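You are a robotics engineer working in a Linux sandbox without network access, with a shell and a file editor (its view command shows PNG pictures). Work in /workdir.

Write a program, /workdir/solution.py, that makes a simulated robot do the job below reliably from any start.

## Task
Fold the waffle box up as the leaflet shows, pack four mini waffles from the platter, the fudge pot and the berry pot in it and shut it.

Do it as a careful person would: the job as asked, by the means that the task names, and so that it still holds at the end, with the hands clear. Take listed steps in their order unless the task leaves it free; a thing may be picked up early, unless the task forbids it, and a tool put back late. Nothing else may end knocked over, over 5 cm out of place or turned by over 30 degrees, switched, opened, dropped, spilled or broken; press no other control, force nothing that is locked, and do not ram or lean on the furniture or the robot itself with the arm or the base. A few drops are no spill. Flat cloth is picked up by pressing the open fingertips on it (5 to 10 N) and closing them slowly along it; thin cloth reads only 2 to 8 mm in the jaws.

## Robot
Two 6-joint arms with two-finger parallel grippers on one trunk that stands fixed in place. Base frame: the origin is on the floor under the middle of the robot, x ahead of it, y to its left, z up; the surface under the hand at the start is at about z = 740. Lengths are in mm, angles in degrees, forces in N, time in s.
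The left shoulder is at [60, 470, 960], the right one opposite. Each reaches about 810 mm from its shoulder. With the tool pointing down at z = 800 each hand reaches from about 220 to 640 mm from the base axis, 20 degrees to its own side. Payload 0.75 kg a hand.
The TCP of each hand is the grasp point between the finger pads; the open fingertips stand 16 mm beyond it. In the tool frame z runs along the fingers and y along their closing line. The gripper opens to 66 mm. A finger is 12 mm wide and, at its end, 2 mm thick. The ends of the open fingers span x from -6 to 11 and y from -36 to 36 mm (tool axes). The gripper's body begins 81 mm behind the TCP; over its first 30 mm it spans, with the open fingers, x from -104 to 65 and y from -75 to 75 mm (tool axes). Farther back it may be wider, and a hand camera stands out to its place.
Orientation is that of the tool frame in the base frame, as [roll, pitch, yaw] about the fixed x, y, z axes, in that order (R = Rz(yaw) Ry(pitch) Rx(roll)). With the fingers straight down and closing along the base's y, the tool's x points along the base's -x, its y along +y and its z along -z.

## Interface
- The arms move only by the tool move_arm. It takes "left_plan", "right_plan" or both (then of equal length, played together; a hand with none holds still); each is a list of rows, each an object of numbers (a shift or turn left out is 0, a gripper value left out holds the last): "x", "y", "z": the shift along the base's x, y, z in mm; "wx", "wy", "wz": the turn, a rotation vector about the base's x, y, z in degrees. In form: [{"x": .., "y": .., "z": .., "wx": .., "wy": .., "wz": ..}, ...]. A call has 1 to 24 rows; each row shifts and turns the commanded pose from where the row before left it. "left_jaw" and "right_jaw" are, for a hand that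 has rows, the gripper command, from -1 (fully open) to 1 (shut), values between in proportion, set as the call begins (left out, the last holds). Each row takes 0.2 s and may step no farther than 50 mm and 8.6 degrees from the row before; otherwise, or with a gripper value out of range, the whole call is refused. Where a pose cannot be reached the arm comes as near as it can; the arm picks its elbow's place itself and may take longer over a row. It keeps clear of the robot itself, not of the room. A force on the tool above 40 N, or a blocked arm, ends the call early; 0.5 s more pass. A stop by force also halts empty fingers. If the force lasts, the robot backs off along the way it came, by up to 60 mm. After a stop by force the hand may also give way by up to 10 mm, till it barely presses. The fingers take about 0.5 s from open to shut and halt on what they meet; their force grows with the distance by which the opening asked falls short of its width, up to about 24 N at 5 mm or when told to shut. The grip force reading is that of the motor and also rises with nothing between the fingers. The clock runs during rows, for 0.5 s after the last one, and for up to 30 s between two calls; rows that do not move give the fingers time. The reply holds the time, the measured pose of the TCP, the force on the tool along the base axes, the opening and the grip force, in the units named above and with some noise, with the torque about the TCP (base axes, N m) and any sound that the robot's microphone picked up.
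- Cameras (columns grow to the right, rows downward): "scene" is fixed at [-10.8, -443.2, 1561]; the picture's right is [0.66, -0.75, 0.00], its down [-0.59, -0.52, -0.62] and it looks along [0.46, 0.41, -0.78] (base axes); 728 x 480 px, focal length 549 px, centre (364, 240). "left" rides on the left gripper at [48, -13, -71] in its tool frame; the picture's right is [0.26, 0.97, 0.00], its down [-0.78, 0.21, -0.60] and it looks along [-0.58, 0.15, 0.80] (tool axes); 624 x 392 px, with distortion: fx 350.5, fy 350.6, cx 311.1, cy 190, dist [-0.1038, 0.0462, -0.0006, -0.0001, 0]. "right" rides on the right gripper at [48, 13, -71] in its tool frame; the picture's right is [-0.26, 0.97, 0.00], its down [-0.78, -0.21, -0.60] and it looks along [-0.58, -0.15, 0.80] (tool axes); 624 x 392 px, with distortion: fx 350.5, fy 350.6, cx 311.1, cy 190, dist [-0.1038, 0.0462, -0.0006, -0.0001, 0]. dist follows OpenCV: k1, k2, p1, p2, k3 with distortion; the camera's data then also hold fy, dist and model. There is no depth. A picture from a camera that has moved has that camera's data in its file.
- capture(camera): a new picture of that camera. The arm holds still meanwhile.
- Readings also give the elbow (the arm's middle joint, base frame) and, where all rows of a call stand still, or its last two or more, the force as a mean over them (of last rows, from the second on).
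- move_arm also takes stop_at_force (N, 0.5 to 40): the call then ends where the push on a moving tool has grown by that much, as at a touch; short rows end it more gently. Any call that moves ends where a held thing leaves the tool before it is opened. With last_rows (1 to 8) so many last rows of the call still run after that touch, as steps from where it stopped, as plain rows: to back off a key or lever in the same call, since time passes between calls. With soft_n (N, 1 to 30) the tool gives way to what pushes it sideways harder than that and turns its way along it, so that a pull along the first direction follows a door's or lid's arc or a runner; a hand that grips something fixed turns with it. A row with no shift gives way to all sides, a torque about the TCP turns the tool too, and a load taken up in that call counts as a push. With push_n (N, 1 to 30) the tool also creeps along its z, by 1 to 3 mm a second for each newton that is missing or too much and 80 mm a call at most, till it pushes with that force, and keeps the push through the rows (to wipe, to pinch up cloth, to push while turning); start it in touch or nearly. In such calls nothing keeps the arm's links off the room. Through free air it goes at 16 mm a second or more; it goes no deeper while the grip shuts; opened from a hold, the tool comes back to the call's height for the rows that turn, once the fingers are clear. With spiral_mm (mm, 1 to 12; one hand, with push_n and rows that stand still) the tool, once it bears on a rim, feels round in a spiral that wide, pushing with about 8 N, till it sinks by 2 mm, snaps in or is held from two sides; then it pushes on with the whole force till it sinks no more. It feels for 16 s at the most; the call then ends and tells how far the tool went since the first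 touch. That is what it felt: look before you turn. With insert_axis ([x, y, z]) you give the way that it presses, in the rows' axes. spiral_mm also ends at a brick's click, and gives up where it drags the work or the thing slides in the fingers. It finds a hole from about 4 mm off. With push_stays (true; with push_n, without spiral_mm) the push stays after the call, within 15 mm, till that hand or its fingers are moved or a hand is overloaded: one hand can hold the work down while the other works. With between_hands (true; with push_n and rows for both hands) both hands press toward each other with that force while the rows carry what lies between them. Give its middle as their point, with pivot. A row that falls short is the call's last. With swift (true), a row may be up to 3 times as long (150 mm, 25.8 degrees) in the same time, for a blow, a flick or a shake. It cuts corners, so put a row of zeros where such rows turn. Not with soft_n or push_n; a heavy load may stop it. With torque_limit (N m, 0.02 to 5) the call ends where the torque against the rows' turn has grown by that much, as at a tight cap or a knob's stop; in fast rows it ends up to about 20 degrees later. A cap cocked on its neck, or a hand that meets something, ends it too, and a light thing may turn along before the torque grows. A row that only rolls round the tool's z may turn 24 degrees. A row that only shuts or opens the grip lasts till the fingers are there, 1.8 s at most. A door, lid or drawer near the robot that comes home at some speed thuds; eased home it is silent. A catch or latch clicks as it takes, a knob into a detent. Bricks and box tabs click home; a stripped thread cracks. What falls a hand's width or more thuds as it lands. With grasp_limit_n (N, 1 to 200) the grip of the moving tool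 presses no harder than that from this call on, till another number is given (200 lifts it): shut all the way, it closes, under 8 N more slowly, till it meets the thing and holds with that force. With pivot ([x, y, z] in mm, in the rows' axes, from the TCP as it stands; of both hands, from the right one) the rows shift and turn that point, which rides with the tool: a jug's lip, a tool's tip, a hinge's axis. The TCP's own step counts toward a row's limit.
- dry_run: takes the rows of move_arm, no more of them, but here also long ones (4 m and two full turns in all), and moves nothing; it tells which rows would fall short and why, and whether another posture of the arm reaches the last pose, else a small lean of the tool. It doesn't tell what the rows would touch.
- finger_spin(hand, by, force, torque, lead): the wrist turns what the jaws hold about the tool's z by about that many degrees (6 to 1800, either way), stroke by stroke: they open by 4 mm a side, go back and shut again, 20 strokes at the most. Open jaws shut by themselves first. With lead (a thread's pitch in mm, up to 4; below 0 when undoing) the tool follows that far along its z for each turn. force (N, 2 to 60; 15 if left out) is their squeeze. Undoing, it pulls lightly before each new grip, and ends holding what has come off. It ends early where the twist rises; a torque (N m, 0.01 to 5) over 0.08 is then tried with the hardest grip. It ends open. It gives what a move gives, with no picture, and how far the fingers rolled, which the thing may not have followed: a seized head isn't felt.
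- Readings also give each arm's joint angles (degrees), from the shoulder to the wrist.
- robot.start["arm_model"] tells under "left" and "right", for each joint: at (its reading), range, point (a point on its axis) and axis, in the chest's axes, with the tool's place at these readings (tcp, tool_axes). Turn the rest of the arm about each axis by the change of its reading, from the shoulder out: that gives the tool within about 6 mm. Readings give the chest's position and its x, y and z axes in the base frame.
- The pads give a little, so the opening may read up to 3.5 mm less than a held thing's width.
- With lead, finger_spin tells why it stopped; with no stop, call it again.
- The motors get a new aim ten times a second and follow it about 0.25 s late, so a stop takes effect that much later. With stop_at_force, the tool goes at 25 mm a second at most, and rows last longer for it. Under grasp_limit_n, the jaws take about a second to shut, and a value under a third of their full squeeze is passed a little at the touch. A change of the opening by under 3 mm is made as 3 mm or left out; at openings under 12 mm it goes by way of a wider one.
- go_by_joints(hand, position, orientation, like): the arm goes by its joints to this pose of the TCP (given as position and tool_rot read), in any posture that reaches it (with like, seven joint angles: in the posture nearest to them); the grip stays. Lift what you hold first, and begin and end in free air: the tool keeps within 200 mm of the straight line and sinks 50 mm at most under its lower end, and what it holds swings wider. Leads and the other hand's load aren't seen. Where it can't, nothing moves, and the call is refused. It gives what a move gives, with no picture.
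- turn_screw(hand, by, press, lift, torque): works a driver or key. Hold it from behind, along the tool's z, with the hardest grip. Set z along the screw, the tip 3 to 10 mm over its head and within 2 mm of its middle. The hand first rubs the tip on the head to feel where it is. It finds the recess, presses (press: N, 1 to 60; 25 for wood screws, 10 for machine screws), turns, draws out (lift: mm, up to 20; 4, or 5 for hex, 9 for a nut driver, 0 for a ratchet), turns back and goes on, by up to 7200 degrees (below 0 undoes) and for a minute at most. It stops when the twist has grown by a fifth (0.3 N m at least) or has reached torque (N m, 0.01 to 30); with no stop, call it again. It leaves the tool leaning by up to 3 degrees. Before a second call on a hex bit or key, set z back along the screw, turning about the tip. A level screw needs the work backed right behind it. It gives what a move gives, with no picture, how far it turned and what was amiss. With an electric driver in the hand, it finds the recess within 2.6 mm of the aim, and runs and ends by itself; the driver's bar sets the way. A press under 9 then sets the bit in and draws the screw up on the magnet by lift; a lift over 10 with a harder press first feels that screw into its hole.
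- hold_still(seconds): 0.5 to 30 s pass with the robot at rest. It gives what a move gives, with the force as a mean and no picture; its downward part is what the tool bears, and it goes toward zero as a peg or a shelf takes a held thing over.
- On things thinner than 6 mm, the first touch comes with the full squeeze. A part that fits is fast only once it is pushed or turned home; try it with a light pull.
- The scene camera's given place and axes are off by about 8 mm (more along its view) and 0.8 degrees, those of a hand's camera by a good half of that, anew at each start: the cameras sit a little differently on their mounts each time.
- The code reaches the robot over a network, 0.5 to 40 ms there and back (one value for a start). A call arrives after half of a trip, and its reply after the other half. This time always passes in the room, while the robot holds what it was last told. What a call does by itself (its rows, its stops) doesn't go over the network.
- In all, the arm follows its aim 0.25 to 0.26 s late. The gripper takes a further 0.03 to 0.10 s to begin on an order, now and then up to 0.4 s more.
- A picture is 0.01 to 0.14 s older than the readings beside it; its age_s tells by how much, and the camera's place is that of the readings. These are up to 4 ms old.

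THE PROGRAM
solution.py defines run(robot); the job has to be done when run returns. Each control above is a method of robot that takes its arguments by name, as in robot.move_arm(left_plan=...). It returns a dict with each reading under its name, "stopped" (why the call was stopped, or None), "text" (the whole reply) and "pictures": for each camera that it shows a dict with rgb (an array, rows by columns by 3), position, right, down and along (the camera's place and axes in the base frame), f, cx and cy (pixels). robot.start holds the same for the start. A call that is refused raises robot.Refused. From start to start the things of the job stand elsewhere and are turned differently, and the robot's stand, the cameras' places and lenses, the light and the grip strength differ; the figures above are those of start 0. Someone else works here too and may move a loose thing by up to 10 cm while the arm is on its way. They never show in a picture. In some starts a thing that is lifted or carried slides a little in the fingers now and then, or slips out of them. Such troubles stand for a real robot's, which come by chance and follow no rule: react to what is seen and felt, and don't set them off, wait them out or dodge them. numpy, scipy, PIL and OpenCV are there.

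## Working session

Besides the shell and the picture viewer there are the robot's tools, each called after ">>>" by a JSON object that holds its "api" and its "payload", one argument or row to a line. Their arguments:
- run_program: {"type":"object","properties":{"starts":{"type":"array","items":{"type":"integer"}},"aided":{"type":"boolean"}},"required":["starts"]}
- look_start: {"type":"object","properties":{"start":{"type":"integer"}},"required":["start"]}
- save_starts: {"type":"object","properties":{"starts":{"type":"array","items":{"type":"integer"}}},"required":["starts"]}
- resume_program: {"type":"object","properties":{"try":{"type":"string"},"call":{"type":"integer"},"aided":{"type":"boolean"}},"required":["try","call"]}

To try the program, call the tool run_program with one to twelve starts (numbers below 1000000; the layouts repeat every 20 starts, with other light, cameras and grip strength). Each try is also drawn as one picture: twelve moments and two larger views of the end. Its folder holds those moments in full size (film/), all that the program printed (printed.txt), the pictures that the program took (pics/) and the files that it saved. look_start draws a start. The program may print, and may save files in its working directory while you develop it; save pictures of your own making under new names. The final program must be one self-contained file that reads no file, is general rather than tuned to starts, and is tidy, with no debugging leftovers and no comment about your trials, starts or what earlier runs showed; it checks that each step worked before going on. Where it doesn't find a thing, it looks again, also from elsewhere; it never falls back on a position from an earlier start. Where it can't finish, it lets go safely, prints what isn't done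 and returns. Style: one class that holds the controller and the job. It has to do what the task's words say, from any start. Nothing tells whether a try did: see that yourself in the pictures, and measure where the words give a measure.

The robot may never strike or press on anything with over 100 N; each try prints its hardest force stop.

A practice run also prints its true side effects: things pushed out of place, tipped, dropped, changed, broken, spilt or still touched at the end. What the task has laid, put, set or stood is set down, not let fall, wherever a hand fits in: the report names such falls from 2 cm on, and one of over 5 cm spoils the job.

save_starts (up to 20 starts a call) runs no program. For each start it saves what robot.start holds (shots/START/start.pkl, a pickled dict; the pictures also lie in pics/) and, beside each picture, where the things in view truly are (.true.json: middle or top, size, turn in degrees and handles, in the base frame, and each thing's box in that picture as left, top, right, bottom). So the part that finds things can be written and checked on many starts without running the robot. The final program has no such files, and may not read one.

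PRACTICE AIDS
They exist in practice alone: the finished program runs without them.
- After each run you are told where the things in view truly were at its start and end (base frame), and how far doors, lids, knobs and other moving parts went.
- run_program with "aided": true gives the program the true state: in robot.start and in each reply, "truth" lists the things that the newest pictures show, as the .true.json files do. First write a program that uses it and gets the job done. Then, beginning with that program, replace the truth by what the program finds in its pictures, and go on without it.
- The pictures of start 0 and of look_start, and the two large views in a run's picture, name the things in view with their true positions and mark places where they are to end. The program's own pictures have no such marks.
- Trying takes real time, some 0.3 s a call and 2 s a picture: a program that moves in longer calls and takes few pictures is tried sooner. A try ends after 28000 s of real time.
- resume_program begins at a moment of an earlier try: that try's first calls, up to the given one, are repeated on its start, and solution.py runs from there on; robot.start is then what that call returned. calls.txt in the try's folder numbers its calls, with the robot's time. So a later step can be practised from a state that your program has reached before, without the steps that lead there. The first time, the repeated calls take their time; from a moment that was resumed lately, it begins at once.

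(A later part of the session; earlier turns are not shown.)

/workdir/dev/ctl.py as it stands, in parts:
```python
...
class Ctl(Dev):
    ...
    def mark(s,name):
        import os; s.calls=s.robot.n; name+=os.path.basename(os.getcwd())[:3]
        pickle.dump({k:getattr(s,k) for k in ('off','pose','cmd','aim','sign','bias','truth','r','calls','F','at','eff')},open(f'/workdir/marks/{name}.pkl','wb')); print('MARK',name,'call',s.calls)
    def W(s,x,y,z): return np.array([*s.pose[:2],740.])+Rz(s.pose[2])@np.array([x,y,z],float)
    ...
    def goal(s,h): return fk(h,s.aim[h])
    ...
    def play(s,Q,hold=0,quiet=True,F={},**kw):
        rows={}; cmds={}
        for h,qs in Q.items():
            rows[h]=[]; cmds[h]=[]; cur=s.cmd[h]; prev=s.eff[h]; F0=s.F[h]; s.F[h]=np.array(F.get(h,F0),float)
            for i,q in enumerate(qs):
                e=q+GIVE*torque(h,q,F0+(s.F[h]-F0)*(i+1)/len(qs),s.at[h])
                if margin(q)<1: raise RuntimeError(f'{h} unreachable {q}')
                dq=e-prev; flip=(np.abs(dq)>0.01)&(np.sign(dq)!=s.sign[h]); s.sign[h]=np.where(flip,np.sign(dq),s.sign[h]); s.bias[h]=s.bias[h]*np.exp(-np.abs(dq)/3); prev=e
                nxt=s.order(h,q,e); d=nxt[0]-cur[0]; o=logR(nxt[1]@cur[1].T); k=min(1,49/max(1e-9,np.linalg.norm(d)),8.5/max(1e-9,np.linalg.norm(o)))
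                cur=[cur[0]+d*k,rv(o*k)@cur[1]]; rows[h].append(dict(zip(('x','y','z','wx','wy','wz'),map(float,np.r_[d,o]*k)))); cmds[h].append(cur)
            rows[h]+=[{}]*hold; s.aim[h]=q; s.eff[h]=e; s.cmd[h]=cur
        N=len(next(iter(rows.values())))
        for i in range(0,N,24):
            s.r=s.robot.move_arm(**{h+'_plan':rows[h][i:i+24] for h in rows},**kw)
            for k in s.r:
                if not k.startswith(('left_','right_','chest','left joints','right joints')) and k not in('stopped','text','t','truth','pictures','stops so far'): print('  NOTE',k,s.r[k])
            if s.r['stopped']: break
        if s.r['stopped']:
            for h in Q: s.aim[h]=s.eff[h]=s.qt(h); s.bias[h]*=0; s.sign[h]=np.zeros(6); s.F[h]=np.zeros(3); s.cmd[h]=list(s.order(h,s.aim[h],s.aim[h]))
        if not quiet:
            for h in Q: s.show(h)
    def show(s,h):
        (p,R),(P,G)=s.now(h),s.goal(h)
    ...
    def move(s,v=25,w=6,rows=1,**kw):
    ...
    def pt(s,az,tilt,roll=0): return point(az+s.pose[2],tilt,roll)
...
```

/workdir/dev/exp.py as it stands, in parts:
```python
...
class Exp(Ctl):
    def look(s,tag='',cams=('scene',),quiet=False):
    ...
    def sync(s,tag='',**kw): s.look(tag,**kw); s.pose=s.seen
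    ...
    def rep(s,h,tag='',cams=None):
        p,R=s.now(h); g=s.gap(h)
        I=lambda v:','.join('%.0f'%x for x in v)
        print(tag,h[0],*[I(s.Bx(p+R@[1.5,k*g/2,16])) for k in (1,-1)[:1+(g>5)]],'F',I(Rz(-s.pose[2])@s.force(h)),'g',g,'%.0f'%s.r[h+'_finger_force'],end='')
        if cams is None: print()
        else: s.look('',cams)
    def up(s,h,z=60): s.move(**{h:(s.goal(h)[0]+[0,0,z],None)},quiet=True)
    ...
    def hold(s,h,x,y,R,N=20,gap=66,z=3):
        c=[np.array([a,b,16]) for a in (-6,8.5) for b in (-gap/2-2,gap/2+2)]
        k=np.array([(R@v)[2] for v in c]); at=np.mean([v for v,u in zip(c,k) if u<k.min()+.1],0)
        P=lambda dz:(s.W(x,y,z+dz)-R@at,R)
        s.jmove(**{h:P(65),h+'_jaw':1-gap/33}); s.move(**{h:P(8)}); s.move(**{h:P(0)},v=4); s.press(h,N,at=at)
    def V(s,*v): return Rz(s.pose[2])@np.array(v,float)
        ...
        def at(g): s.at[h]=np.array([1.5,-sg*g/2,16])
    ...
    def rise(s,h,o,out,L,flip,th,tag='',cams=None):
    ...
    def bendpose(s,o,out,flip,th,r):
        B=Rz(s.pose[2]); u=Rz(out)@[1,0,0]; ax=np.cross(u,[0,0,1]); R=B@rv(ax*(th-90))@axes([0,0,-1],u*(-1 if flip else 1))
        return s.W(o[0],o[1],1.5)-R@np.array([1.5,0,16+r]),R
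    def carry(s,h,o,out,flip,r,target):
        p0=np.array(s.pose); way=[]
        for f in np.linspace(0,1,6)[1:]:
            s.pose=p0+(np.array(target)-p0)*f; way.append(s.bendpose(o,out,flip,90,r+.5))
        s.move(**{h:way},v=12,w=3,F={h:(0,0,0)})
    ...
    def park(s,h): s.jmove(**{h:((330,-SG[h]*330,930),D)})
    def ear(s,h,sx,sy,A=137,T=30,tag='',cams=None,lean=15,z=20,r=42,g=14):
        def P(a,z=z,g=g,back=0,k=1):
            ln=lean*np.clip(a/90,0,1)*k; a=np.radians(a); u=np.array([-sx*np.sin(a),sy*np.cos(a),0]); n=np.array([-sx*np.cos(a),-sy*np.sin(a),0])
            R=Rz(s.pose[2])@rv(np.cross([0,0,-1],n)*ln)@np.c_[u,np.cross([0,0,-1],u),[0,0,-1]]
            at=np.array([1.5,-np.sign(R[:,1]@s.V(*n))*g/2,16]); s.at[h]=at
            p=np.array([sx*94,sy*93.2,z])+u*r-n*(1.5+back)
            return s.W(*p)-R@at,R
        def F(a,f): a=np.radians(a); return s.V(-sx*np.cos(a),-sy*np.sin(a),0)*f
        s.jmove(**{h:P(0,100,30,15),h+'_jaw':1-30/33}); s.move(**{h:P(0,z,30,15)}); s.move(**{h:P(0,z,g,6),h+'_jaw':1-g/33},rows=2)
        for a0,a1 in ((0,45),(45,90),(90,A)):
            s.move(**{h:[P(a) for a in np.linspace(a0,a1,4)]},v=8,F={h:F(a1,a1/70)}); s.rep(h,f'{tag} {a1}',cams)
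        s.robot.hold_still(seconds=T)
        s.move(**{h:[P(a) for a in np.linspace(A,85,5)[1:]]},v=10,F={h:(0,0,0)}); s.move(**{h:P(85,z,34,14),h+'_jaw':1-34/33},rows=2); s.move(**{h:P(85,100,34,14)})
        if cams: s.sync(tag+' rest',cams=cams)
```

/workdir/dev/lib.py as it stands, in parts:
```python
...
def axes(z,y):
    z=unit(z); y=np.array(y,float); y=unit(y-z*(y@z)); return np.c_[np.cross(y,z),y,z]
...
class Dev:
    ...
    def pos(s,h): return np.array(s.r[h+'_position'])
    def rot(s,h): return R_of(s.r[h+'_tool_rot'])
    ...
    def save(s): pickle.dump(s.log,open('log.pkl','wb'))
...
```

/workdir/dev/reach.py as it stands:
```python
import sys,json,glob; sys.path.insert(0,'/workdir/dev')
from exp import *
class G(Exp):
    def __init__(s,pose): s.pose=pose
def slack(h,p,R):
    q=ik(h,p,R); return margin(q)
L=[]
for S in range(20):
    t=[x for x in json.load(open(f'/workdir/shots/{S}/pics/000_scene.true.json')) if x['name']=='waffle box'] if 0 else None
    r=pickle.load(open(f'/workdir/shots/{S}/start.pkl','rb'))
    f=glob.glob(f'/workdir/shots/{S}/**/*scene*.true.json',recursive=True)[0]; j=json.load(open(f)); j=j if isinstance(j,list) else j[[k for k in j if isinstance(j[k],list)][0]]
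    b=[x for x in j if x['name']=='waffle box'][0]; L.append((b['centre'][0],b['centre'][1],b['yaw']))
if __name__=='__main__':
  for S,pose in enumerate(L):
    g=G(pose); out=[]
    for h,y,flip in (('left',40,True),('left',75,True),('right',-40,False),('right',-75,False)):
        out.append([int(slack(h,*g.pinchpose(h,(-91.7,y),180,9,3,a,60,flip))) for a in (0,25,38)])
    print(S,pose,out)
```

>>> {"api": "resume_program", "payload": {
  "try": "037_start3",
  "call": 119,
  "aided": true
}}

```text
start 3: the program crashed; ended at 255 s after 33 calls; force stops 0; side effects: wx box is still touched; wx box left front ear is still touched; picture: runs/038_start3/film.png
truly, at the start (base frame, mm): waffle box middle [473.0, 55.0, 741.0], turned -14.0 degrees; mini waffle middle [399.0, -221.0, 758.0], turned -96.0 degrees; waffle box inside top [473.0, 56.0, 743.0], turned -14.0 degrees; mini waffle middle [387.0, -305.0, 758.0], turned -101.0 degrees; mini waffle middle [472.0, -317.0, 758.0], turned -95.0 degrees; mini waffle middle [484.0, -234.0, 758.0], turned -100.0 degrees; fudge pot middle [569.0, -246.0, 764.0], turned -89.0 degrees; berry pot middle [557.0, -329.0, 764.0], turned -109.0 degrees; waffle box left side middle [359.0, 84.0, 741.0], turned to 0.0 degrees (shut 90.0, open 0.0); waffle box left front ear middle [329.0, -35.0, 741.0], turned to -0.0 degrees (shut 90.0, open 0.0); platter middle [477.0, -275.0, 744.0], turned -98.0 degrees; waffle box front wall middle [442.0, -64.0, 741.0], turned to -0.0 degrees (shut 90.0, open 0.0); waffle box wall top middle [435.0, -92.0, 741.0], turned to -0.0 degrees (shut 90.0, open 0.0); waffle box inner wall middle [428.0, -119.0, 741.0], turned to 0.0 degrees (shut 90.0, open 0.0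); waffle box left back ear middle [389.0, 202.0, 741.0], turned to 0.0 degrees (shut 90.0, open 0.0); waffle box back wall middle [503.0, 173.0, 741.0], turned to -0.0 degrees (shut 90.0, open 0.0)
truly, at the end (base frame, mm): waffle box middle [374.0, 76.0, 741.0], turned 0.0 degrees; mini waffle middle [399.0, -221.0, 758.0], turned -96.0 degrees; waffle box inside top [374.0, 77.0, 743.0], turned 0.0 degrees; mini waffle middle [387.0, -305.0, 758.0], turned -101.0 degrees; mini waffle middle [472.0, -317.0, 758.0], turned -95.0 degrees; mini waffle middle [484.0, -234.0, 758.0], turned -100.0 degrees; fudge pot middle [569.0, -246.0, 764.0], turned -89.0 degrees; berry pot middle [557.0, -329.0, 764.0], turned -109.0 degrees; waffle box left front ear middle [309.0, -19.0, 771.0], turned to 87.7 degrees (shut 90.0, open 0.0); waffle box front wall middle [375.0, -47.0, 742.0], turned to 0.0 degrees (shut 90.0, open 0.0); waffle box back wall middle [374.0, 198.0, 741.0], turned to 0.1 degrees (shut 90.0, open 0.0); waffle box wall top middle [375.0, -76.0, 742.0], turned to -0.0 degrees (shut 90.0, open 0.0); waffle box left side middle [279.0, 75.0, 767.0], turned to 81.3 degrees (shut 90.0, open 0.0); waffle box inner wall middle [375.0, -104.0, 742.0], turned to -0.0 degrees (shut 90.0, open 0.0); waffle box right side middle [471.0, 76.0, 767.0], turned to 79.3 degrees (shut 90.0, open 0.0); waffle box left back ear middle [278.0, 197.0, 767.0], turned to -1.1 degrees (shut 90.0, open 0.0)
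truly, parts that move: waffle box left side turns from 90 (shut) to 0 (open) degrees: 0 at the start, 0 to 135.7 on the way, 81.3 at the end; waffle box left front ear turns from 90 (shut) to 0 (open) degrees: -0 at the start, -1.8 to 87.7 on the way, 87.7 at the end; waffle box front wall turns from 90 (shut) to 0 (open) degrees: -0 at the start, -0 to 0.3 on the way, 0 at the end; waffle box wall top turns from 90 (shut) to 0 (open) degrees: -0 at the start, -0 to -0 on the way, -0 at the end; waffle box inner wall turns from 90 (shut) to 0 (open) degrees: 0 at the start, 0 to 0 on the way, -0 at the end; waffle box left back ear turns from 90 (shut) to 0 (open) degrees: 0 at the start, -1.9 to 0.1 on the way, -1.1 at the end; waffle box back wall turns from 90 (shut) to 0 (open) degrees: -0 at the start, -0 to 0.3 on the way, 0.1 at the end; waffle box left lid wing turns from 90 (shut) to 0 (open) degrees: 0.2 at the start, 0.2 to 0.2 on the way, 0.2 at the end
   (374.4,75.0,0.1|0) N=80 F=82
Ffe 45 r 57,-115,23 67,-125,21 F 8,6,-2 g 14.2 0   (374.4,75.4,0.3|0) Ffe=42 N=80 F=82
Ffe 90 r 52,-80,24 52,-93,20 F 6,6,-2 g 14.2 0   (374.4,75.4,0.3|0) Ffe=89 F=82 N=80
Ffe 137 r 74,-53,24 64,-63,20 F -5,-6,-0 g 15.1 3   (374.4,75.4,0.3|0) Ffe=134 F=78 N=80
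  Ffe rest (374.2,75.6,0.3|0) Ffe=81 N=80 F=79
Nfe 45 r -67,-123,21 -57,-113,23 F 2,3,-1 g 14.2 0   (374.2,75.6,0.3|0) Nfe=42 N=82 F=79
Nfe 90 r -53,-94,21 -53,-81,25 F -2,-6,2 g 14.2 0   (374.2,75.6,0.3|0) Nfe=88 N=81 F=79
Traceback (most recent call last):
  File "solution.py", line 7, in run
    d.ear('right',-1,-1,tag='Nfe',cams=cams)
    ~~~~~^^^^^^^^^^^^^^^^^^^^^^^^^^^^^^^^^^^
  File "/workdir/dev/exp.py", line 111, in ear
    s.move(**{h:[P(a) for a in np.linspace(a0,a1,4)]},v=8,F={h:F(a1,a1/70)}); s.rep(h,f'{tag} {a1}',cams)
    ~~~~~~^^^^^^^^^^^^^^^^^^^^^^^^^^^^^^^^^^^^^^^^^^^^^^^^^^^^^^^^^^^^^^^^^^
  File "/workdir/dev/ctl.py", line 84, in move
    if margin(q)<1: raise RuntimeError(f'{h} unreachable {p0+d*k/n} {q}')
                    ^^^^^^^^^^^^^^^^^^^^^^^^^^^^^^^^^^^^^^^^^^^^^^^^^^^^^
RuntimeError: right unreachable [307.3  12.5 777.3] [  57.5   49.    69.    17.    60.3 -178.1]
```

```bash
cd /workdir; python3 - <<'E'
s=open('/workdir/dev/exp.py').read()
s=s.replace("""            R=Rz(s.pose[2])@rv(np.cross([0,0,-1],n)*ln)@np.c_[u,np.cross([0,0,-1],u),[0,0,-1]]""","""            b=min(a,np.radians(122)); ub=np.array([-sx*np.sin(b),sy*np.cos(b),0])
            R=Rz(s.pose[2])@rv(np.cross([0,0,-1],n)*ln)@np.c_[ub,np.cross([0,0,-1],ub),[0,0,-1]]""").replace("lean=15,z=20,r=42,g=14","lean=12,z=20,r=42,g=17")
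open('/workdir/dev/exp.py','w').write(s)
E
```

```text
(no output)
```

>>> {"api": "resume_program", "payload": {
  "try": "037_start3",
  "call": 119,
  "aided": true
}}

```text
start 3: the program ran to its end; ended at 341 s after 87 calls; force stops 0; side effects: none; picture: runs/039_start3/film.png
truly, at the start (base frame, mm): waffle box middle [473.0, 55.0, 741.0], turned -14.0 degrees; mini waffle middle [399.0, -221.0, 758.0], turned -96.0 degrees; waffle box inside top [473.0, 56.0, 743.0], turned -14.0 degrees; mini waffle middle [387.0, -305.0, 758.0], turned -101.0 degrees; mini waffle middle [472.0, -317.0, 758.0], turned -95.0 degrees; mini waffle middle [484.0, -234.0, 758.0], turned -100.0 degrees; fudge pot middle [569.0, -246.0, 764.0], turned -89.0 degrees; berry pot middle [557.0, -329.0, 764.0], turned -109.0 degrees; waffle box left side middle [359.0, 84.0, 741.0], turned to 0.0 degrees (shut 90.0, open 0.0); waffle box left front ear middle [329.0, -35.0, 741.0], turned to -0.0 degrees (shut 90.0, open 0.0); platter middle [477.0, -275.0, 744.0], turned -98.0 degrees; waffle box front wall middle [442.0, -64.0, 741.0], turned to -0.0 degrees (shut 90.0, open 0.0); waffle box wall top middle [435.0, -92.0, 741.0], turned to -0.0 degrees (shut 90.0, open 0.0); waffle box inner wall middle [428.0, -119.0, 741.0], turned to 0.0 degrees (shut 90.0, open 0.0); waffle box left back ear middle [389.0, 202.0, 741.0], turned to 0.0 degrees (shut 90.0, open 0.0); waffle box back wall middle [503.0, 173.0, 741.0], turned to -0.0 degrees (shut 90.0, open 0.0)
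truly, at the end (base frame, mm): waffle box middle [377.0, 76.0, 741.0], turned 1.0 degrees; mini waffle middle [399.0, -221.0, 758.0], turned -96.0 degrees; waffle box inside top [377.0, 78.0, 743.0], turned 1.0 degrees; mini waffle middle [387.0, -305.0, 758.0], turned -101.0 degrees; mini waffle middle [472.0, -317.0, 758.0], turned -95.0 degrees; mini waffle middle [484.0, -234.0, 758.0], turned -100.0 degrees; fudge pot middle [569.0, -246.0, 764.0], turned -89.0 degrees; berry pot middle [557.0, -329.0, 764.0], turned -109.0 degrees; waffle box inner wall middle [380.0, -103.0, 747.0], turned to 10.4 degrees (shut 90.0, open 0.0); waffle box wall top middle [380.0, -75.0, 742.0], turned to 1.9 degrees (shut 90.0, open 0.0); waffle box front wall middle [379.0, -46.0, 741.0], turned to -0.0 degrees (shut 90.0, open 0.0); waffle box left front ear middle [309.0, -22.0, 773.0], turned to 83.8 degrees (shut 90.0, open 0.0); waffle box right front ear middle [450.0, -21.0, 775.0], turned to 80.6 degrees (shut 90.0, open 0.0); waffle box left side middle [279.0, 74.0, 766.0], turned to 76.1 degrees (shut 90.0, open 0.0); waffle box lid middle [373.0, 315.0, 741.0], turned to -0.0 degrees (shut 90.0, open 0.0); waffle box left lid wing middle [266.0, 317.0, 742.0], turned to 0.1 degrees (shut 90.0, open 0.0)
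truly, parts that move: waffle box left side turns from 90 (shut) to 0 (open) degrees: 0 at the start, 0 to 81.8 on the way, 76.1 at the end; waffle box left front ear turns from 90 (shut) to 0 (open) degrees: -0 at the start, -1.1 to 141.9 on the way, 83.8 at the end; waffle box front wall turns from 90 (shut) to 0 (open) degrees: -0 at the start, -0.2 to -0 on the way, -0 at the end; waffle box wall top turns from 90 (shut) to 0 (open) degrees: -0 at the start, -0 to 16.1 on the way, 1.9 at the end; waffle box inner wall turns from 90 (shut) to 0 (open) degrees: 0 at the start, -0.6 to 33.2 on the way, 10.4 at the end; waffle box left back ear turns from 90 (shut) to 0 (open) degrees: 0 at the start, -1.1 to 0 on the way, -1 at the end; waffle box back wall turns from 90 (shut) to 0 (open) degrees: -0 at the start, -0 to 0.1 on the way, -0 at the end; waffle box right back ear turns from 90 (shut) to 0 (open) degrees: -1 at the start, -1 to -0.9 on the way, -0.9 at the end
   (374.4,75.0,0.1|0) F=82 N=80
Ffe 45 r 55,-113,23 67,-125,21 F 5,5,-3 g 17.1 0   (374.4,75.0,0.1|0) Ffe=42 F=82 N=80
Ffe 90 r 52,-77,24 52,-94,21 F 6,7,-3 g 17.1 0   (374.4,75.0,0.1|0) Ffe=88 F=82 N=80
Ffe 137 r 73,-48,25 64,-63,22 F -5,-7,0 g 17.1 0   (374.4,75.0,0.1|0) Ffe=135 F=75 N=80
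  Ffe rest (374.4,75.4,0.3|0) Ffe=81 N=80 F=72
Nfe 45 r -67,-123,22 -55,-111,24 F -3,-4,3 g 17.1 1   (374.4,75.4,0.3|0) Nfe=42 N=82 F=72
Nfe 90 r -53,-94,21 -53,-77,25 F -2,-5,1 g 17.1 0   (374.4,75.4,0.3|0) Nfe=88 N=82 F=72
Nfe 137 r -67,-62,22 -76,-48,25 F -3,-7,1 g 17.1 0   (374.4,75.4,0.3|0) Nfe=139 N=76 F=72
  Nfe rest (374.2,75.6,0.3|0) Nfe=85 N=77 F=72
MARK b039 call 164
in sq0 r -17,-146,5 -17,-203,2 F -4,-5,22 g 57.4 10   (374.3,73.4,0.3|0) Nfe=85 Ffe=81 N=77
in tilt0 r -16,-146,5 -16,-196,28 F -4,-6,22 g 55.1 8   (374.3,73.8,0.4|0) in=15 top=15 Nfe=87 Ffe=81 N=76
  in back0 (374.4,76.0,0.8|0) Nfe=85 Ffe=81 N=76
in sq1 r -15,-145,4 -15,-204,2 F -4,-6,23 g 59.2 13   (374.4,73.0,0.8|0) Nfe=85 Ffe=81 N=76
in tilt1 r -15,-145,6 -14,-193,35 F -4,-6,23 g 56.0 8   (374.4,72.9,0.8|0) in=25 top=16 Nfe=85 Ffe=81 N=76 F=72
  in back1 (375.0,76.1,1.0|0) in=6 Nfe=84 Ffe=81 N=76
in sq2 r -16,-144,5 -16,-203,2 F -4,-6,23 g 58.6 13   (375.3,73.4,1.0|0) in=6 top=2 Nfe=84 Ffe=81 N=76
in tilt2 r -16,-143,5 -15,-191,35 F -5,-6,24 g 55.7 7   (375.3,73.4,1.0|0) in=33 top=15 Nfe=84 Ffe=81 N=76 F=72
  in back2 (377.0,75.7,1.0|0) in=10 top=2 Ffe=81 N=76 F=72 Nfe=84
MARK c039 call 206
```

```bash
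cd /workdir
cat > solution.py <<'E'
import sys; sys.path.insert(0,'/workdir/dev')
from exp import *
def run(robot):
    d=Exp(robot,'/workdir/marks/c039.pkl'); cams=['right','scene']
    h='right'; o,out,flip=(-15,-154.4),-90,True
    r=d.rise(h,o,out,48,flip,14,'in',['right'])
    B=lambda a,r=r:d.bendpose(o,out,flip,a,r)
    d.move(right=[B(a) for a in (100,110,115)],w=4,F={h:(0,0,-4)}); d.rep(h,'bent',cams)
    d.move(right=[B(a) for a in (110,100,90)],w=4,F={h:(0,0,0)}); d.move(right=B(90),right_jaw=-1,rows=3); d.up(h,70); d.sync('rest',cams=cams)
    d.mark('d')
    d.save()
E
```

```text
(no output)
```

>>> {"api": "resume_program", "payload": {
  "try": "039_start3",
  "call": 206,
  "aided": true
}}

```text
start 3: the program ran to its end; ended at 357 s after 22 calls; force stops 0; side effects: none; picture: runs/040_start3/film.png
truly, at the start (base frame, mm): waffle box middle [473.0, 55.0, 741.0], turned -14.0 degrees; mini waffle middle [399.0, -221.0, 758.0], turned -96.0 degrees; waffle box inside top [473.0, 56.0, 743.0], turned -14.0 degrees; mini waffle middle [387.0, -305.0, 758.0], turned -101.0 degrees; mini waffle middle [472.0, -317.0, 758.0], turned -95.0 degrees; mini waffle middle [484.0, -234.0, 758.0], turned -100.0 degrees; fudge pot middle [569.0, -246.0, 764.0], turned -89.0 degrees; berry pot middle [557.0, -329.0, 764.0], turned -109.0 degrees; waffle box left side middle [359.0, 84.0, 741.0], turned to 0.0 degrees (shut 90.0, open 0.0); waffle box left front ear middle [329.0, -35.0, 741.0], turned to -0.0 degrees (shut 90.0, open 0.0); platter middle [477.0, -275.0, 744.0], turned -98.0 degrees; waffle box front wall middle [442.0, -64.0, 741.0], turned to -0.0 degrees (shut 90.0, open 0.0); waffle box wall top middle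 [435.0, -92.0, 741.0], turned to -0.0 degrees (shut 90.0, open 0.0); waffle box inner wall middle [428.0, -119.0, 741.0], turned to 0.0 degrees (shut 90.0, open 0.0); waffle box left back ear middle [389.0, 202.0, 741.0], turned to 0.0 degrees (shut 90.0, open 0.0); waffle box back wall middle [503.0, 173.0, 741.0], turned to -0.0 degrees (shut 90.0, open 0.0)
truly, at the end (base frame, mm): waffle box middle [378.0, 93.0, 741.0], turned 1.0 degrees; mini waffle middle [399.0, -221.0, 758.0], turned -96.0 degrees; waffle box inside top [378.0, 95.0, 743.0], turned 1.0 degrees; mini waffle middle [387.0, -305.0, 758.0], turned -101.0 degrees; mini waffle middle [472.0, -317.0, 758.0], turned -95.0 degrees; mini waffle middle [484.0, -234.0, 758.0], turned -100.0 degrees; fudge pot middle [569.0, -246.0, 764.0], turned -89.0 degrees; berry pot middle [557.0, -329.0, 764.0], turned -109.0 degrees; waffle box inner wall middle [381.0, -80.0, 760.0], turned to 36.5 degrees (shut 90.0, open 0.0); waffle box wall top middle [380.0, -58.0, 743.0], turned to 4.2 degrees (shut 90.0, open 0.0); waffle box left front ear middle [310.0, -4.0, 773.0], turned to 83.4 degrees (shut 90.0, open 0.0); waffle box front wall middle [380.0, -29.0, 742.0], turned to 0.9 degrees (shut 90.0, open 0.0); waffle box right front ear middle [451.0, -4.0, 775.0], turned to 80.1 degrees (shut 90.0, open 0.0); waffle box lid middle [375.0, 332.0, 741.0], turned to 0.0 degrees (shut 90.0, open 0.0); waffle box left lid wing middle [268.0, 334.0, 742.0], turned to 0.1 degrees (shut 90.0, open 0.0); waffle box left back ear middle [278.0, 213.0, 766.0], turned to -1.0 degrees (shut 90.0, open 0.0)
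truly, parts that move: waffle box left side turns from 90 (shut) to 0 (open) degrees: 0 at the start, 0 to 81.8 on the way, 76.1 at the end; waffle box left front ear turns from 90 (shut) to 0 (open) degrees: -0 at the start, -1.1 to 141.9 on the way, 83.4 at the end; waffle box front wall turns from 90 (shut) to 0 (open) degrees: -0 at the start, -0.3 to 4.4 on the way, 0.9 at the end; waffle box wall top turns from 90 (shut) to 0 (open) degrees: -0 at the start, -0 to 16.1 on the way, 4.2 at the end; waffle box inner wall turns from 90 (shut) to 0 (open) degrees: 0 at the start, -0.6 to 75.2 on the way, 36.5 at the end; waffle box left back ear turns from 90 (shut) to 0 (open) degrees: 0 at the start, -1.1 to 0 on the way, -1 at the end; waffle box back wall turns from 90 (shut) to 0 (open) degrees: -0 at the start, -0 to 0.1 on the way, -0 at the end; waffle box right back ear turns from 90 (shut) to 0 (open) degrees: -1 at the start, -1 to -0.9 on the way, -0.9 at the end
in rise r -14,-158,6 -14,-202,5 F 3,3,0 g 44.4 3   (377.3,73.3,1.4|0) in=12 Nfe=84 Ffe=80 N=76
in rise r -15,-164,8 -15,-201,8 F 4,6,-1 g 36.5 2   (376.1,74.3,1.5|0) in=13 top=2 Nfe=84 Ffe=80
in rise r -17,-173,12 -17,-201,12 F 2,3,-2 g 28.4 3   (374.9,73.3,1.2|0) in=16 top=4 Nfe=84 Ffe=80
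in rise r -17,-177,18 -17,-197,18 F 1,1,-2 g 20.6 4   (375.1,74.8,1.5|0) in=19 top=7 Nfe=84 Ffe=80
in rise r -16,-172,31 -16,-185,31 F 2,3,-2 g 12.8 9   (376.3,81.4,1.0|0) in=24 top=10 fw=4 Nfe=84 Ffe=80 N=76
in rise r -16,-154,40 -16,-161,40 F -3,-5,3 g 6.7 20   (377.8,93.9,0.7|0) in=40 top=16 fw=2 Nfe=84 Ffe=80 N=76
bent r -13,-135,43 -13,-141,46 F -5,-6,15 g 6.7 20   (378.5,96.4,1.1|0) in=75 top=8 Nfe=84 Ffe=80 N=76 F=72
  rest (377.1,92.8,1.5|0) in=36 top=4 Nfe=83 Ffe=80
MARK d040 call 228
```

```bash
cd /workdir; cat > solution.py <<'E'
import sys; sys.path.insert(0,'/workdir/dev')
from exp import *
def run(robot):
    d=Exp(robot,'/workdir/marks/d040.pkl'); cams=['right','scene']
    h='right'; X=-15; o,out,flip=(X,-154.4),-90,True
    r=d.rise(h,o,out,48,flip,42,'in'); d.look('',cams)
    d.carry(h,o,out,flip,r,(370,70,0)); d.rep(h,'carried',cams)
    d.hold('left',0,55,d.pt(-90,35,0),20)
    def C(al,t): 
        a=np.radians(al); p,R=d.bendpose((X,-96.7-57.5*np.cos(a)),out,flip,90+t,r); return p+[0,0,57.5*np.sin(a)],R
    def F(al,f): a=np.radians(al); return {h:d.V(0,np.sin(a),np.cos(a))*f}
    d.at[h]=np.array([1.5,0,16+r])
    for a0,a1 in ((0,30),(30,60),(60,78),(78,90)):
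        d.move(right=[C(a,22*a/90) for a in np.linspace(a0,a1,4)],v=8,F=F(a1,3)); d.rep(h,a1,cams)
    d.mark('e')
    d.save()
E
```

```text
(no output)
```

>>> {"api": "resume_program", "payload": {
  "try": "040_start3",
  "call": 228,
  "aided": true
}}

```text
start 3: the program crashed; ended at 381 s after 26 calls; force stops 0; side effects: wx box is still touched; wx box inner is still touched; picture: runs/041_start3/film.png
truly, at the start (base frame, mm): waffle box middle [473.0, 55.0, 741.0], turned -14.0 degrees; mini waffle middle [399.0, -221.0, 758.0], turned -96.0 degrees; waffle box inside top [473.0, 56.0, 743.0], turned -14.0 degrees; mini waffle middle [387.0, -305.0, 758.0], turned -101.0 degrees; mini waffle middle [472.0, -317.0, 758.0], turned -95.0 degrees; mini waffle middle [484.0, -234.0, 758.0], turned -100.0 degrees; fudge pot middle [569.0, -246.0, 764.0], turned -89.0 degrees; berry pot middle [557.0, -329.0, 764.0], turned -109.0 degrees; waffle box left side middle [359.0, 84.0, 741.0], turned to 0.0 degrees (shut 90.0, open 0.0); waffle box left front ear middle [329.0, -35.0, 741.0], turned to -0.0 degrees (shut 90.0, open 0.0); platter middle [477.0, -275.0, 744.0], turned -98.0 degrees; waffle box front wall middle [442.0, -64.0, 741.0], turned to -0.0 degrees (shut 90.0, open 0.0); waffle box wall top middle [435.0, -92.0, 741.0], turned to -0.0 degrees (shut 90.0, open 0.0); waffle box inner wall middle [428.0, -119.0, 741.0], turned to 0.0 degrees (shut 90.0, open 0.0); waffle box left back ear middle [389.0, 202.0, 741.0], turned to 0.0 degrees (shut 90.0, open 0.0); waffle box back wall middle [503.0, 173.0, 741.0], turned to -0.0 degrees (shut 90.0, open 0.0)
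truly, at the end (base frame, mm): waffle box middle [371.0, 67.0, 743.0], turned -1.0 degrees; mini waffle middle [399.0, -221.0, 758.0], turned -96.0 degrees; mini waffle middle [387.0, -305.0, 758.0], turned -101.0 degrees; mini waffle middle [472.0, -317.0, 758.0], turned -95.0 degrees; mini waffle middle [484.0, -234.0, 758.0], turned -100.0 degrees; fudge pot middle [569.0, -246.0, 764.0], turned -89.0 degrees; berry pot middle [557.0, -329.0, 764.0], turned -109.0 degrees; waffle box inner wall middle [370.0, -33.0, 825.0], turned to 27.9 degrees (shut 90.0, open 0.0); waffle box wall top middle [370.0, -41.0, 798.0], turned to 3.8 degrees (shut 90.0, open 0.0); waffle box front wall middle [370.0, -35.0, 770.0], turned to 76.8 degrees (shut 90.0, open 0.0); waffle box back wall middle [372.0, 189.0, 741.0], turned to 1.1 degrees (shut 90.0, open 0.0); waffle box left front ear middle [300.0, -27.0, 776.0], turned to 85.7 degrees (shut 90.0, open 0.0); waffle box left side middle [273.0, 68.0, 768.0], turned to 76.1 degrees (shut 90.0, open 0.0); waffle box left back ear middle [274.0, 190.0, 766.0], turned to -1.0 degrees (shut 90.0, open 0.0); waffle box right side middle [470.0, 66.0, 768.0], turned to 72.5 degrees (shut 90.0, open 0.0); waffle box right back ear middle [472.0, 188.0, 765.0], turned to -0.9 degrees (shut 90.0, open 0.0)
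truly, parts that move: waffle box left side turns from 90 (shut) to 0 (open) degrees: 0 at the start, 0 to 76.1 on the way, 76.1 at the end; waffle box left front ear turns from 90 (shut) to 0 (open) degrees: -0 at the start, -0 to 85.7 on the way, 85.7 at the end; waffle box front wall turns from 90 (shut) to 0 (open) degrees: -0 at the start, -0.3 to 76.8 on the way, 76.8 at the end; waffle box wall top turns from 90 (shut) to 0 (open) degrees: -0 at the start, -0 to 15.6 on the way, 3.8 at the end; waffle box inner wall turns from 90 (shut) to 0 (open) degrees: 0 at the start, 0 to 75.2 on the way, 27.9 at the end; waffle box left back ear turns from 90 (shut) to 0 (open) degrees: 0 at the start, -1 to 0 on the way, -1 at the end; waffle box back wall turns from 90 (shut) to 0 (open) degrees: -0 at the start, -0 to 1.1 on the way, 1.1 at the end; waffle box right front ear turns from 90 (shut) to 0 (open) degrees: 80.6 at the start, 79.8 to 80.6 on the way, 79.8 at the end
in rise r -14,-157,5 -14,-190,5 F 2,0,-2 g 33.3 2
in rise r -15,-159,10 -15,-186,10 F -0,0,-2 g 26.4 1
in rise r -15,-161,11 -15,-181,11 F 1,1,-3 g 20.0 1
in rise r -17,-160,14 -17,-175,14 F -2,-4,2 g 14.5 3
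in rise r -17,-157,16 -17,-166,16 F -1,-4,2 g 9.0 2
in rise r -16,-155,17 F -4,-5,1 g 2.6 11
   (376.2,88.9,1.2|0) in=70 top=13 fw=5 Nfe=83 Ffe=80 N=76 F=72
carried r -16,-152,20 F 4,6,-3 g 2.6 11   (369.5,68.4,-0.7|1) in=69 top=12 fw=6 Nfe=83 Ffe=80 N=76 F=72
30 r -15,-141,47 F -1,-2,-4 g 2.3 11   (370.6,66.7,-0.7|0) in=48 top=8 fw=38 Nfe=83 Ffe=80 N=76
60 r -14,-121,65 F -2,-6,-5 g 2.3 10   (370.6,66.8,-0.6|1) in=36 top=6 fw=61 Nfe=83 Ffe=80 N=76 F=72
78 r -14,-106,70 F -4,-10,-6 g 2.3 11   (370.6,66.8,-0.6|1) in=28 top=4 fw=77 Nfe=86 N=76 F=72
Traceback (most recent call last):
  File "solution.py", line 14, in run
    d.move(right=[C(a,22*a/90) for a in np.linspace(a0,a1,4)],v=8,F=F(a1,3)); d.rep(h,a1,cams)
    ~~~~~~^^^^^^^^^^^^^^^^^^^^^^^^^^^^^^^^^^^^^^^^^^^^^^^^^^^^^^^^^^^^^^^^^^
  File "/workdir/dev/ctl.py", line 84, in move
    if margin(q)<1: raise RuntimeError(f'{h} unreachable {p0+d*k/n} {q}')
                    ^^^^^^^^^^^^^^^^^^^^^^^^^^^^^^^^^^^^^^^^^^^^^^^^^^^^^
RuntimeError: right unreachable [356.5 -14.8 828.6] None
```

```bash
cd /workdir; python3 - <<'E'
s=open('solution.py').read()
s=s.replace("22*a/90","12*a/90").replace("d.hold('left',0,55","d.hold('left',0,40")
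s=s.replace("    d.mark('e')\n","""    d.mark('e')
    def O(y,z,t,g):
        R=d.pt(90,t,0)@Rz(90); R=R if R[0,0]*d.goal(h)[1][0,0]>0 else R@Rz(180)
        at=np.array([1.5,-np.sign((d.V(0,1,1))@R[:,1])*g/2,16]); d.at[h]=at
        return d.W(X,y,z)-R@at,R
    d.move(right=O(-96,72,0,3),F={h:d.V(0,3,0)})
    for g in (15,30,48,66): d.move(right=O(-97,68,3,g),right_jaw=1-g/33)
    d.rep(h,'open',cams)
    d.move(right=O(-98,42,10,66),v=6); d.rep(h,'low',cams)
    d.move(right=[O(-98,42,t,66) for t in np.linspace(10,62,8)]); d.rep(h,'tilt',cams)
    for g in (55,46): d.move(right=O(-98,42,62,g),right_jaw=1-g/33)
    d.mark('f')
    for t0,t1 in ((62,40),(40,20),(20,0)):
        d.move(right=[O(-98,42-(62-t)/62*10,t,46) for t in np.linspace(t0,t1,4)],w=4); d.rep(h,t1,cams)
    d.mark('g')
""")
open('solution.py','w').write(s)
E
```

```text
(no output)
```

>>> {"api": "resume_program", "payload": {
  "try": "040_start3",
  "call": 228,
  "aided": true
}}

```text
start 3: the program ran to its end; ended at 401 s after 53 calls; force stops 0; side effects: wx box is still touched; wx box roll is still touched; wx box inner is still touched; picture: runs/042_start3/film.png
truly, at the start (base frame, mm): waffle box middle [473.0, 55.0, 741.0], turned -14.0 degrees; mini waffle middle [399.0, -221.0, 758.0], turned -96.0 degrees; waffle box inside top [473.0, 56.0, 743.0], turned -14.0 degrees; mini waffle middle [387.0, -305.0, 758.0], turned -101.0 degrees; mini waffle middle [472.0, -317.0, 758.0], turned -95.0 degrees; mini waffle middle [484.0, -234.0, 758.0], turned -100.0 degrees; fudge pot middle [569.0, -246.0, 764.0], turned -89.0 degrees; berry pot middle [557.0, -329.0, 764.0], turned -109.0 degrees; waffle box left side middle [359.0, 84.0, 741.0],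 turned to 0.0 degrees (shut 90.0, open 0.0); waffle box left front ear middle [329.0, -35.0, 741.0], turned to -0.0 degrees (shut 90.0, open 0.0); platter middle [477.0, -275.0, 744.0], turned -98.0 degrees; waffle box front wall middle [442.0, -64.0, 741.0], turned to -0.0 degrees (shut 90.0, open 0.0); waffle box wall top middle [435.0, -92.0, 741.0], turned to -0.0 degrees (shut 90.0, open 0.0); waffle box inner wall middle [428.0, -119.0, 741.0], turned to 0.0 degrees (shut 90.0, open 0.0); waffle box left back ear middle [389.0, 202.0, 741.0], turned to 0.0 degrees (shut 90.0, open 0.0); waffle box back wall middle [503.0, 173.0, 741.0], turned to -0.0 degrees (shut 90.0, open 0.0)
truly, at the end (base frame, mm): waffle box middle [370.0, 68.0, 741.0], turned -1.0 degrees; mini waffle middle [399.0, -221.0, 758.0], turned -96.0 degrees; waffle box inside top [370.0, 69.0, 743.0], turned -1.0 degrees; mini waffle middle [387.0, -305.0, 758.0], turned -101.0 degrees; mini waffle middle [472.0, -317.0, 758.0], turned -95.0 degrees; mini waffle middle [484.0, -234.0, 758.0], turned -100.0 degrees; fudge pot middle [569.0, -246.0, 764.0], turned -89.0 degrees; berry pot middle [557.0, -329.0, 764.0], turned -109.0 degrees; waffle box inner wall middle [370.0, 12.0, 803.0], turned to 53.1 degrees (shut 90.0, open 0.0); waffle box wall top middle [369.0, -13.0, 794.0], turned to 4.9 degrees (shut 90.0, open 0.0); waffle box front wall middle [369.0, -22.0, 766.0], turned to 106.5 degrees (shut 90.0, open 0.0); waffle box back wall middle [372.0, 190.0, 741.0], turned to 0.2 degrees (shut 90.0, open 0.0); waffle box left front ear middle [283.0, -1.0, 772.0], turned to 143.3 degrees (shut 90.0, open 0.0); waffle box right front ear middle [456.0, -3.0, 772.0], turned to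 143.5 degrees (shut 90.0, open 0.0); waffle box left side middle [268.0, 69.0, 765.0], turned to 64.5 degrees (shut 90.0, open 0.0); waffle box right side middle [473.0, 66.0, 765.0], turned to 64.6 degrees (shut 90.0, open 0.0)
truly, parts that move: waffle box left side turns from 90 (shut) to 0 (open) degrees: 0 at the start, 0 to 76.1 on the way, 64.5 at the end; waffle box left front ear turns from 90 (shut) to 0 (open) degrees: -0 at the start, -0 to 145.4 on the way, 143.3 at the end; waffle box front wall turns from 90 (shut) to 0 (open) degrees: -0 at the start, -0.2 to 106.5 on the way, 106.5 at the end; waffle box wall top turns from 90 (shut) to 0 (open) degrees: -0 at the start, -4 to 12.9 on the way, 4.9 at the end; waffle box inner wall turns from 90 (shut) to 0 (open) degrees: 0 at the start, 0 to 73.1 on the way, 53.1 at the end; waffle box left back ear turns from 90 (shut) to 0 (open) degrees: 0 at the start, -1 to 0 on the way, -1 at the end; waffle box back wall turns from 90 (shut) to 0 (open) degrees: -0 at the start, -0 to 0.2 on the way, 0.2 at the end; waffle box right front ear turns from 90 (shut) to 0 (open) degrees: 80.1 at the start, 79.9 to 145.9 on the way, 143.5 at the end
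in rise r -15,-155,7 -15,-191,7 F 1,-1,-2 g 35.7 0
in rise r -15,-158,9 -15,-186,9 F -0,0,-2 g 28.1 1
  NOTE stopped in row 2 (right hand) the held thing left the tool; the commanded pose is now the measured one
in rise r -15,-160,12 -15,-182,12 F 1,-0,-3 g 22.0 2
  NOTE stopped in row 2 (right hand) the held thing left the tool; the commanded pose is now the measured one
in rise r -15,-160,14 -15,-175,14 F -1,-1,1 g 15.1 2
  NOTE stopped in row 2 (right hand) the held thing left the tool; the commanded pose is now the measured one
in rise r -14,-158,16 -14,-167,16 F 0,-1,1 g 9.3 2
in rise r -14,-155,17 F -3,-6,3 g 2.0 26
   (378.9,88.9,0.7|0) in=73 top=13 fw=3 Nfe=83 Ffe=80 N=76 F=72
carried r -16,-153,18 F 4,5,-2 g 2.0 26   (369.4,68.2,-0.5|0) in=73 top=12 fw=4 Nfe=83 Ffe=80 N=76 F=72
30 r -16,-144,44 F -3,-5,-1 g 2.0 26   (370.0,67.4,-0.8|0) in=53 top=9 fw=31 Nfe=83 Ffe=80 N=76 F=72
60 r -15,-124,62 F -2,-5,-5 g 2.0 26   (370.0,67.4,-0.8|0) in=35 top=5 fw=58 Nfe=83 Ffe=80 N=76 F=72
78 r -15,-108,69 F -4,-8,-2 g 2.0 26   (370.0,67.4,-0.8|0) in=24 top=2 fw=75 Nfe=85 N=76 F=72
90 r -15,-96,71 F -4,-11,-2 g 2.0 26   (370.0,67.4,-0.8|0) in=16 fw=87 Nfe=89 N=76 F=72
MARK e042 call 257
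open r -15,-31,73 -15,-97,69 F -2,-7,2 g 66.1 0   (370.0,67.4,-0.8|0) in=28 fw=87 Nfe=89 Ffe=88 N=76 F=72
low r -15,-25,74 -15,-89,61 F 0,-0,12 g 66.1 0   (370.0,67.4,-0.8|0) in=26 top=6 N=74 F=72 fw=98 Nfe=126
tilt r -17,-68,99 -17,-99,41 F 0,-2,2 g 66.1 0   (370.0,67.4,-0.8|0) in=20 top=3 fw=89 Nfe=89 N=70 F=70
MARK f042 call 272
40 r -16,-49,90 -16,-85,56 F -4,-5,18 g 49.9 10   (370.0,67.6,-0.8|0) in=18 top=2 fw=103 Nfe=136 N=68 Ffe=136 F=68
20 r -16,-37,75 -16,-83,55 F -3,-3,18 g 49.9 15   (370.0,67.6,-0.8|0) in=35 top=3 fw=106 Nfe=145 N=66 Ffe=146 F=66
0 r -15,-32,58 -15,-82,55 F -2,-2,20 g 49.3 14   (370.0,67.6,-0.8|0) in=53 top=5 fw=106 Nfe=143 Ffe=144 N=64 F=65
MARK g042 call 281
```

```bash
cd /workdir; cat > /tmp/a.py <<'E'
import sys; sys.path.insert(0,'/workdir/dev')
from reach import *
for C in ((370,75,0),(360,60,0),(370,75,-15)):
  g=G(C)
  for X in (-15,-50):
    for lean in (0,15,25):
        out=[]
        for al,t in ((0,0),(0,25),(0,35),(0,45),(20,35),(40,30),(40,45),(60,45)):
            a=np.radians(al); R=Rz(C[2])@Rx(-t)@Ry(-lean)@axes([0,0,-1],[0,1,0]); u=Rz(C[2])@Rx(-t)@[0,0,1]
            p=g.W(X,-96.7-57.5*np.cos(a),57.5*np.sin(a))+u*17-R[:,2]*16
            out.append(int(slack('right',p,R)))
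        print(C,X,lean,out)
E
python3 /tmp/a.py
```

```text
(370, 75, 0) -15 0 [28, 9, -5, -99, -5, 1, -99, -99]
(370, 75, 0) -15 15 [32, 15, 6, -8, 7, 12, -99, -99]
(370, 75, 0) -15 25 [33, 18, 10, 0, 11, 16, 0, -99]
(370, 75, 0) -50 0 [31, 14, 3, -99, 4, 9, -99, -99]
(370, 75, 0) -50 15 [34, 18, 9, -1, 11, 15, -2, -99]
(370, 75, 0) -50 25 [35, 20, 12, 3, 14, 18, 4, 0]
(360, 60, 0) -15 0 [31, 14, 3, -99, 4, 9, -99, -99]
(360, 60, 0) -15 15 [34, 19, 10, 0, 12, 16, 0, -99]
(360, 60, 0) -15 25 [35, 21, 13, 5, 15, 19, 6, 3]
(360, 60, 0) -50 0 [34, 17, 8, -4, 9, 14, -99, -99]
(360, 60, 0) -50 15 [37, 21, 13, 4, 15, 19, 4, 0]
(360, 60, 0) -50 25 [37, 23, 16, 7, 17, 21, 9, 6]
(370, 75, -15) -15 0 [30, 10, -6, -99, -99, 1, -99, -99]
(370, 75, -15) -15 15 [31, 13, 1, -99, 2, 7, -99, -99]
(370, 75, -15) -15 25 [31, 13, 3, -99, 5, 9, -99, -99]
(370, 75, -15) -50 0 [32, 12, -1, -99, -1, 5, -99, -99]
(370, 75, -15) -50 15 [32, 14, 2, -99, 3, 8, -99, -99]
(370, 75, -15) -50 25 [31, 14, 4, -99, 5, 10, -99, -99]
```

```bash
cd /workdir
python3 - <<'E'
s=open('/workdir/dev/ctl.py').read()
s=s.replace("""            if s.r['stopped']: break
        if s.r['stopped']:
            for h in Q: s.aim[h]""","""            if s.r['stopped']: break
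        if s.r['stopped'] and 'left the tool' in s.r['text'] and not kw.get('again'):
            for h in Q: s.cmd[h]=[s.pos(h),s.rot(h)]
            return s.play({h:[s.aim[h]]*2 for h in Q},F=s.F)
        if s.r['stopped']:
            for h in Q: s.aim[h]""")
open('/workdir/dev/ctl.py','w').write(s)
E
cat > solution.py <<'E'
import sys; sys.path.insert(0,'/workdir/dev')
from exp import *
def run(robot):
    d=Exp(robot,'/workdir/marks/d040.pkl'); cams=['right','scene']
    h='right'; X=-15; o,out,flip=(X,-154.4),-90,True
    r=d.rise(h,o,out,48,flip,42,'in'); d.look('',cams)
    d.carry(h,o,out,flip,r,(365,70,0)); d.rep(h,'carried',cams)
    B=lambda a,r=r:d.bendpose(o,out,flip,a,r)
    d.move(right=[B(a) for a in (100,110,120)],w=4,F={h:(0,0,-5)}); d.rep(h,'bent',cams); d.robot.hold_still(seconds=10)
    d.move(right=[B(a) for a in (110,100,90,80)],w=4,F={h:(0,0,0)}); d.move(right=B(80),right_jaw=-.3,rows=3); d.up(h,70)
    d.hold('left',0,45,d.pt(-90,35,0),20); d.sync('rest',cams=cams)
    d.mark('e')
    def A(y,z,t,g):
        R=d.pt(90,t,0)@Rz(90); R=R if R[0,0]*d.goal(h)[1][0,0]>0 else R@Rz(180)
        at=np.array([1.5,np.sign((d.V(0,1,1))@R[:,1])*(g/2+1),16]); d.at[h]=at
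        return d.W(0,y,z)-R@at,R
    def L(al,rel,s=38):
        a=np.radians(al); b=np.radians(al+rel); return -96.7-57.5*np.cos(a)-s*np.cos(b)-2*np.sin(b),1.5+57.5*np.sin(a)+s*np.sin(b)-2*np.cos(b)
    g=44
    d.move(right=A(-195,100,30,g),right_jaw=1-g/33); d.move(right=A(-195,32,30,g))
    for al,rel,t in ((5,70,35),(12,90,42),(25,95,50),(40,95,50),(55,95,50),(70,95,40),(80,95,32),(88,100,22)):
        a=np.radians(al); d.move(right=A(*L(al,rel),t,g),F={h:d.V(0,np.cos(a*.8),-np.sin(a*.8))*3},v=8); d.rep(h,al,cams)
    d.mark('f')
E
```

```text
(no output)
```

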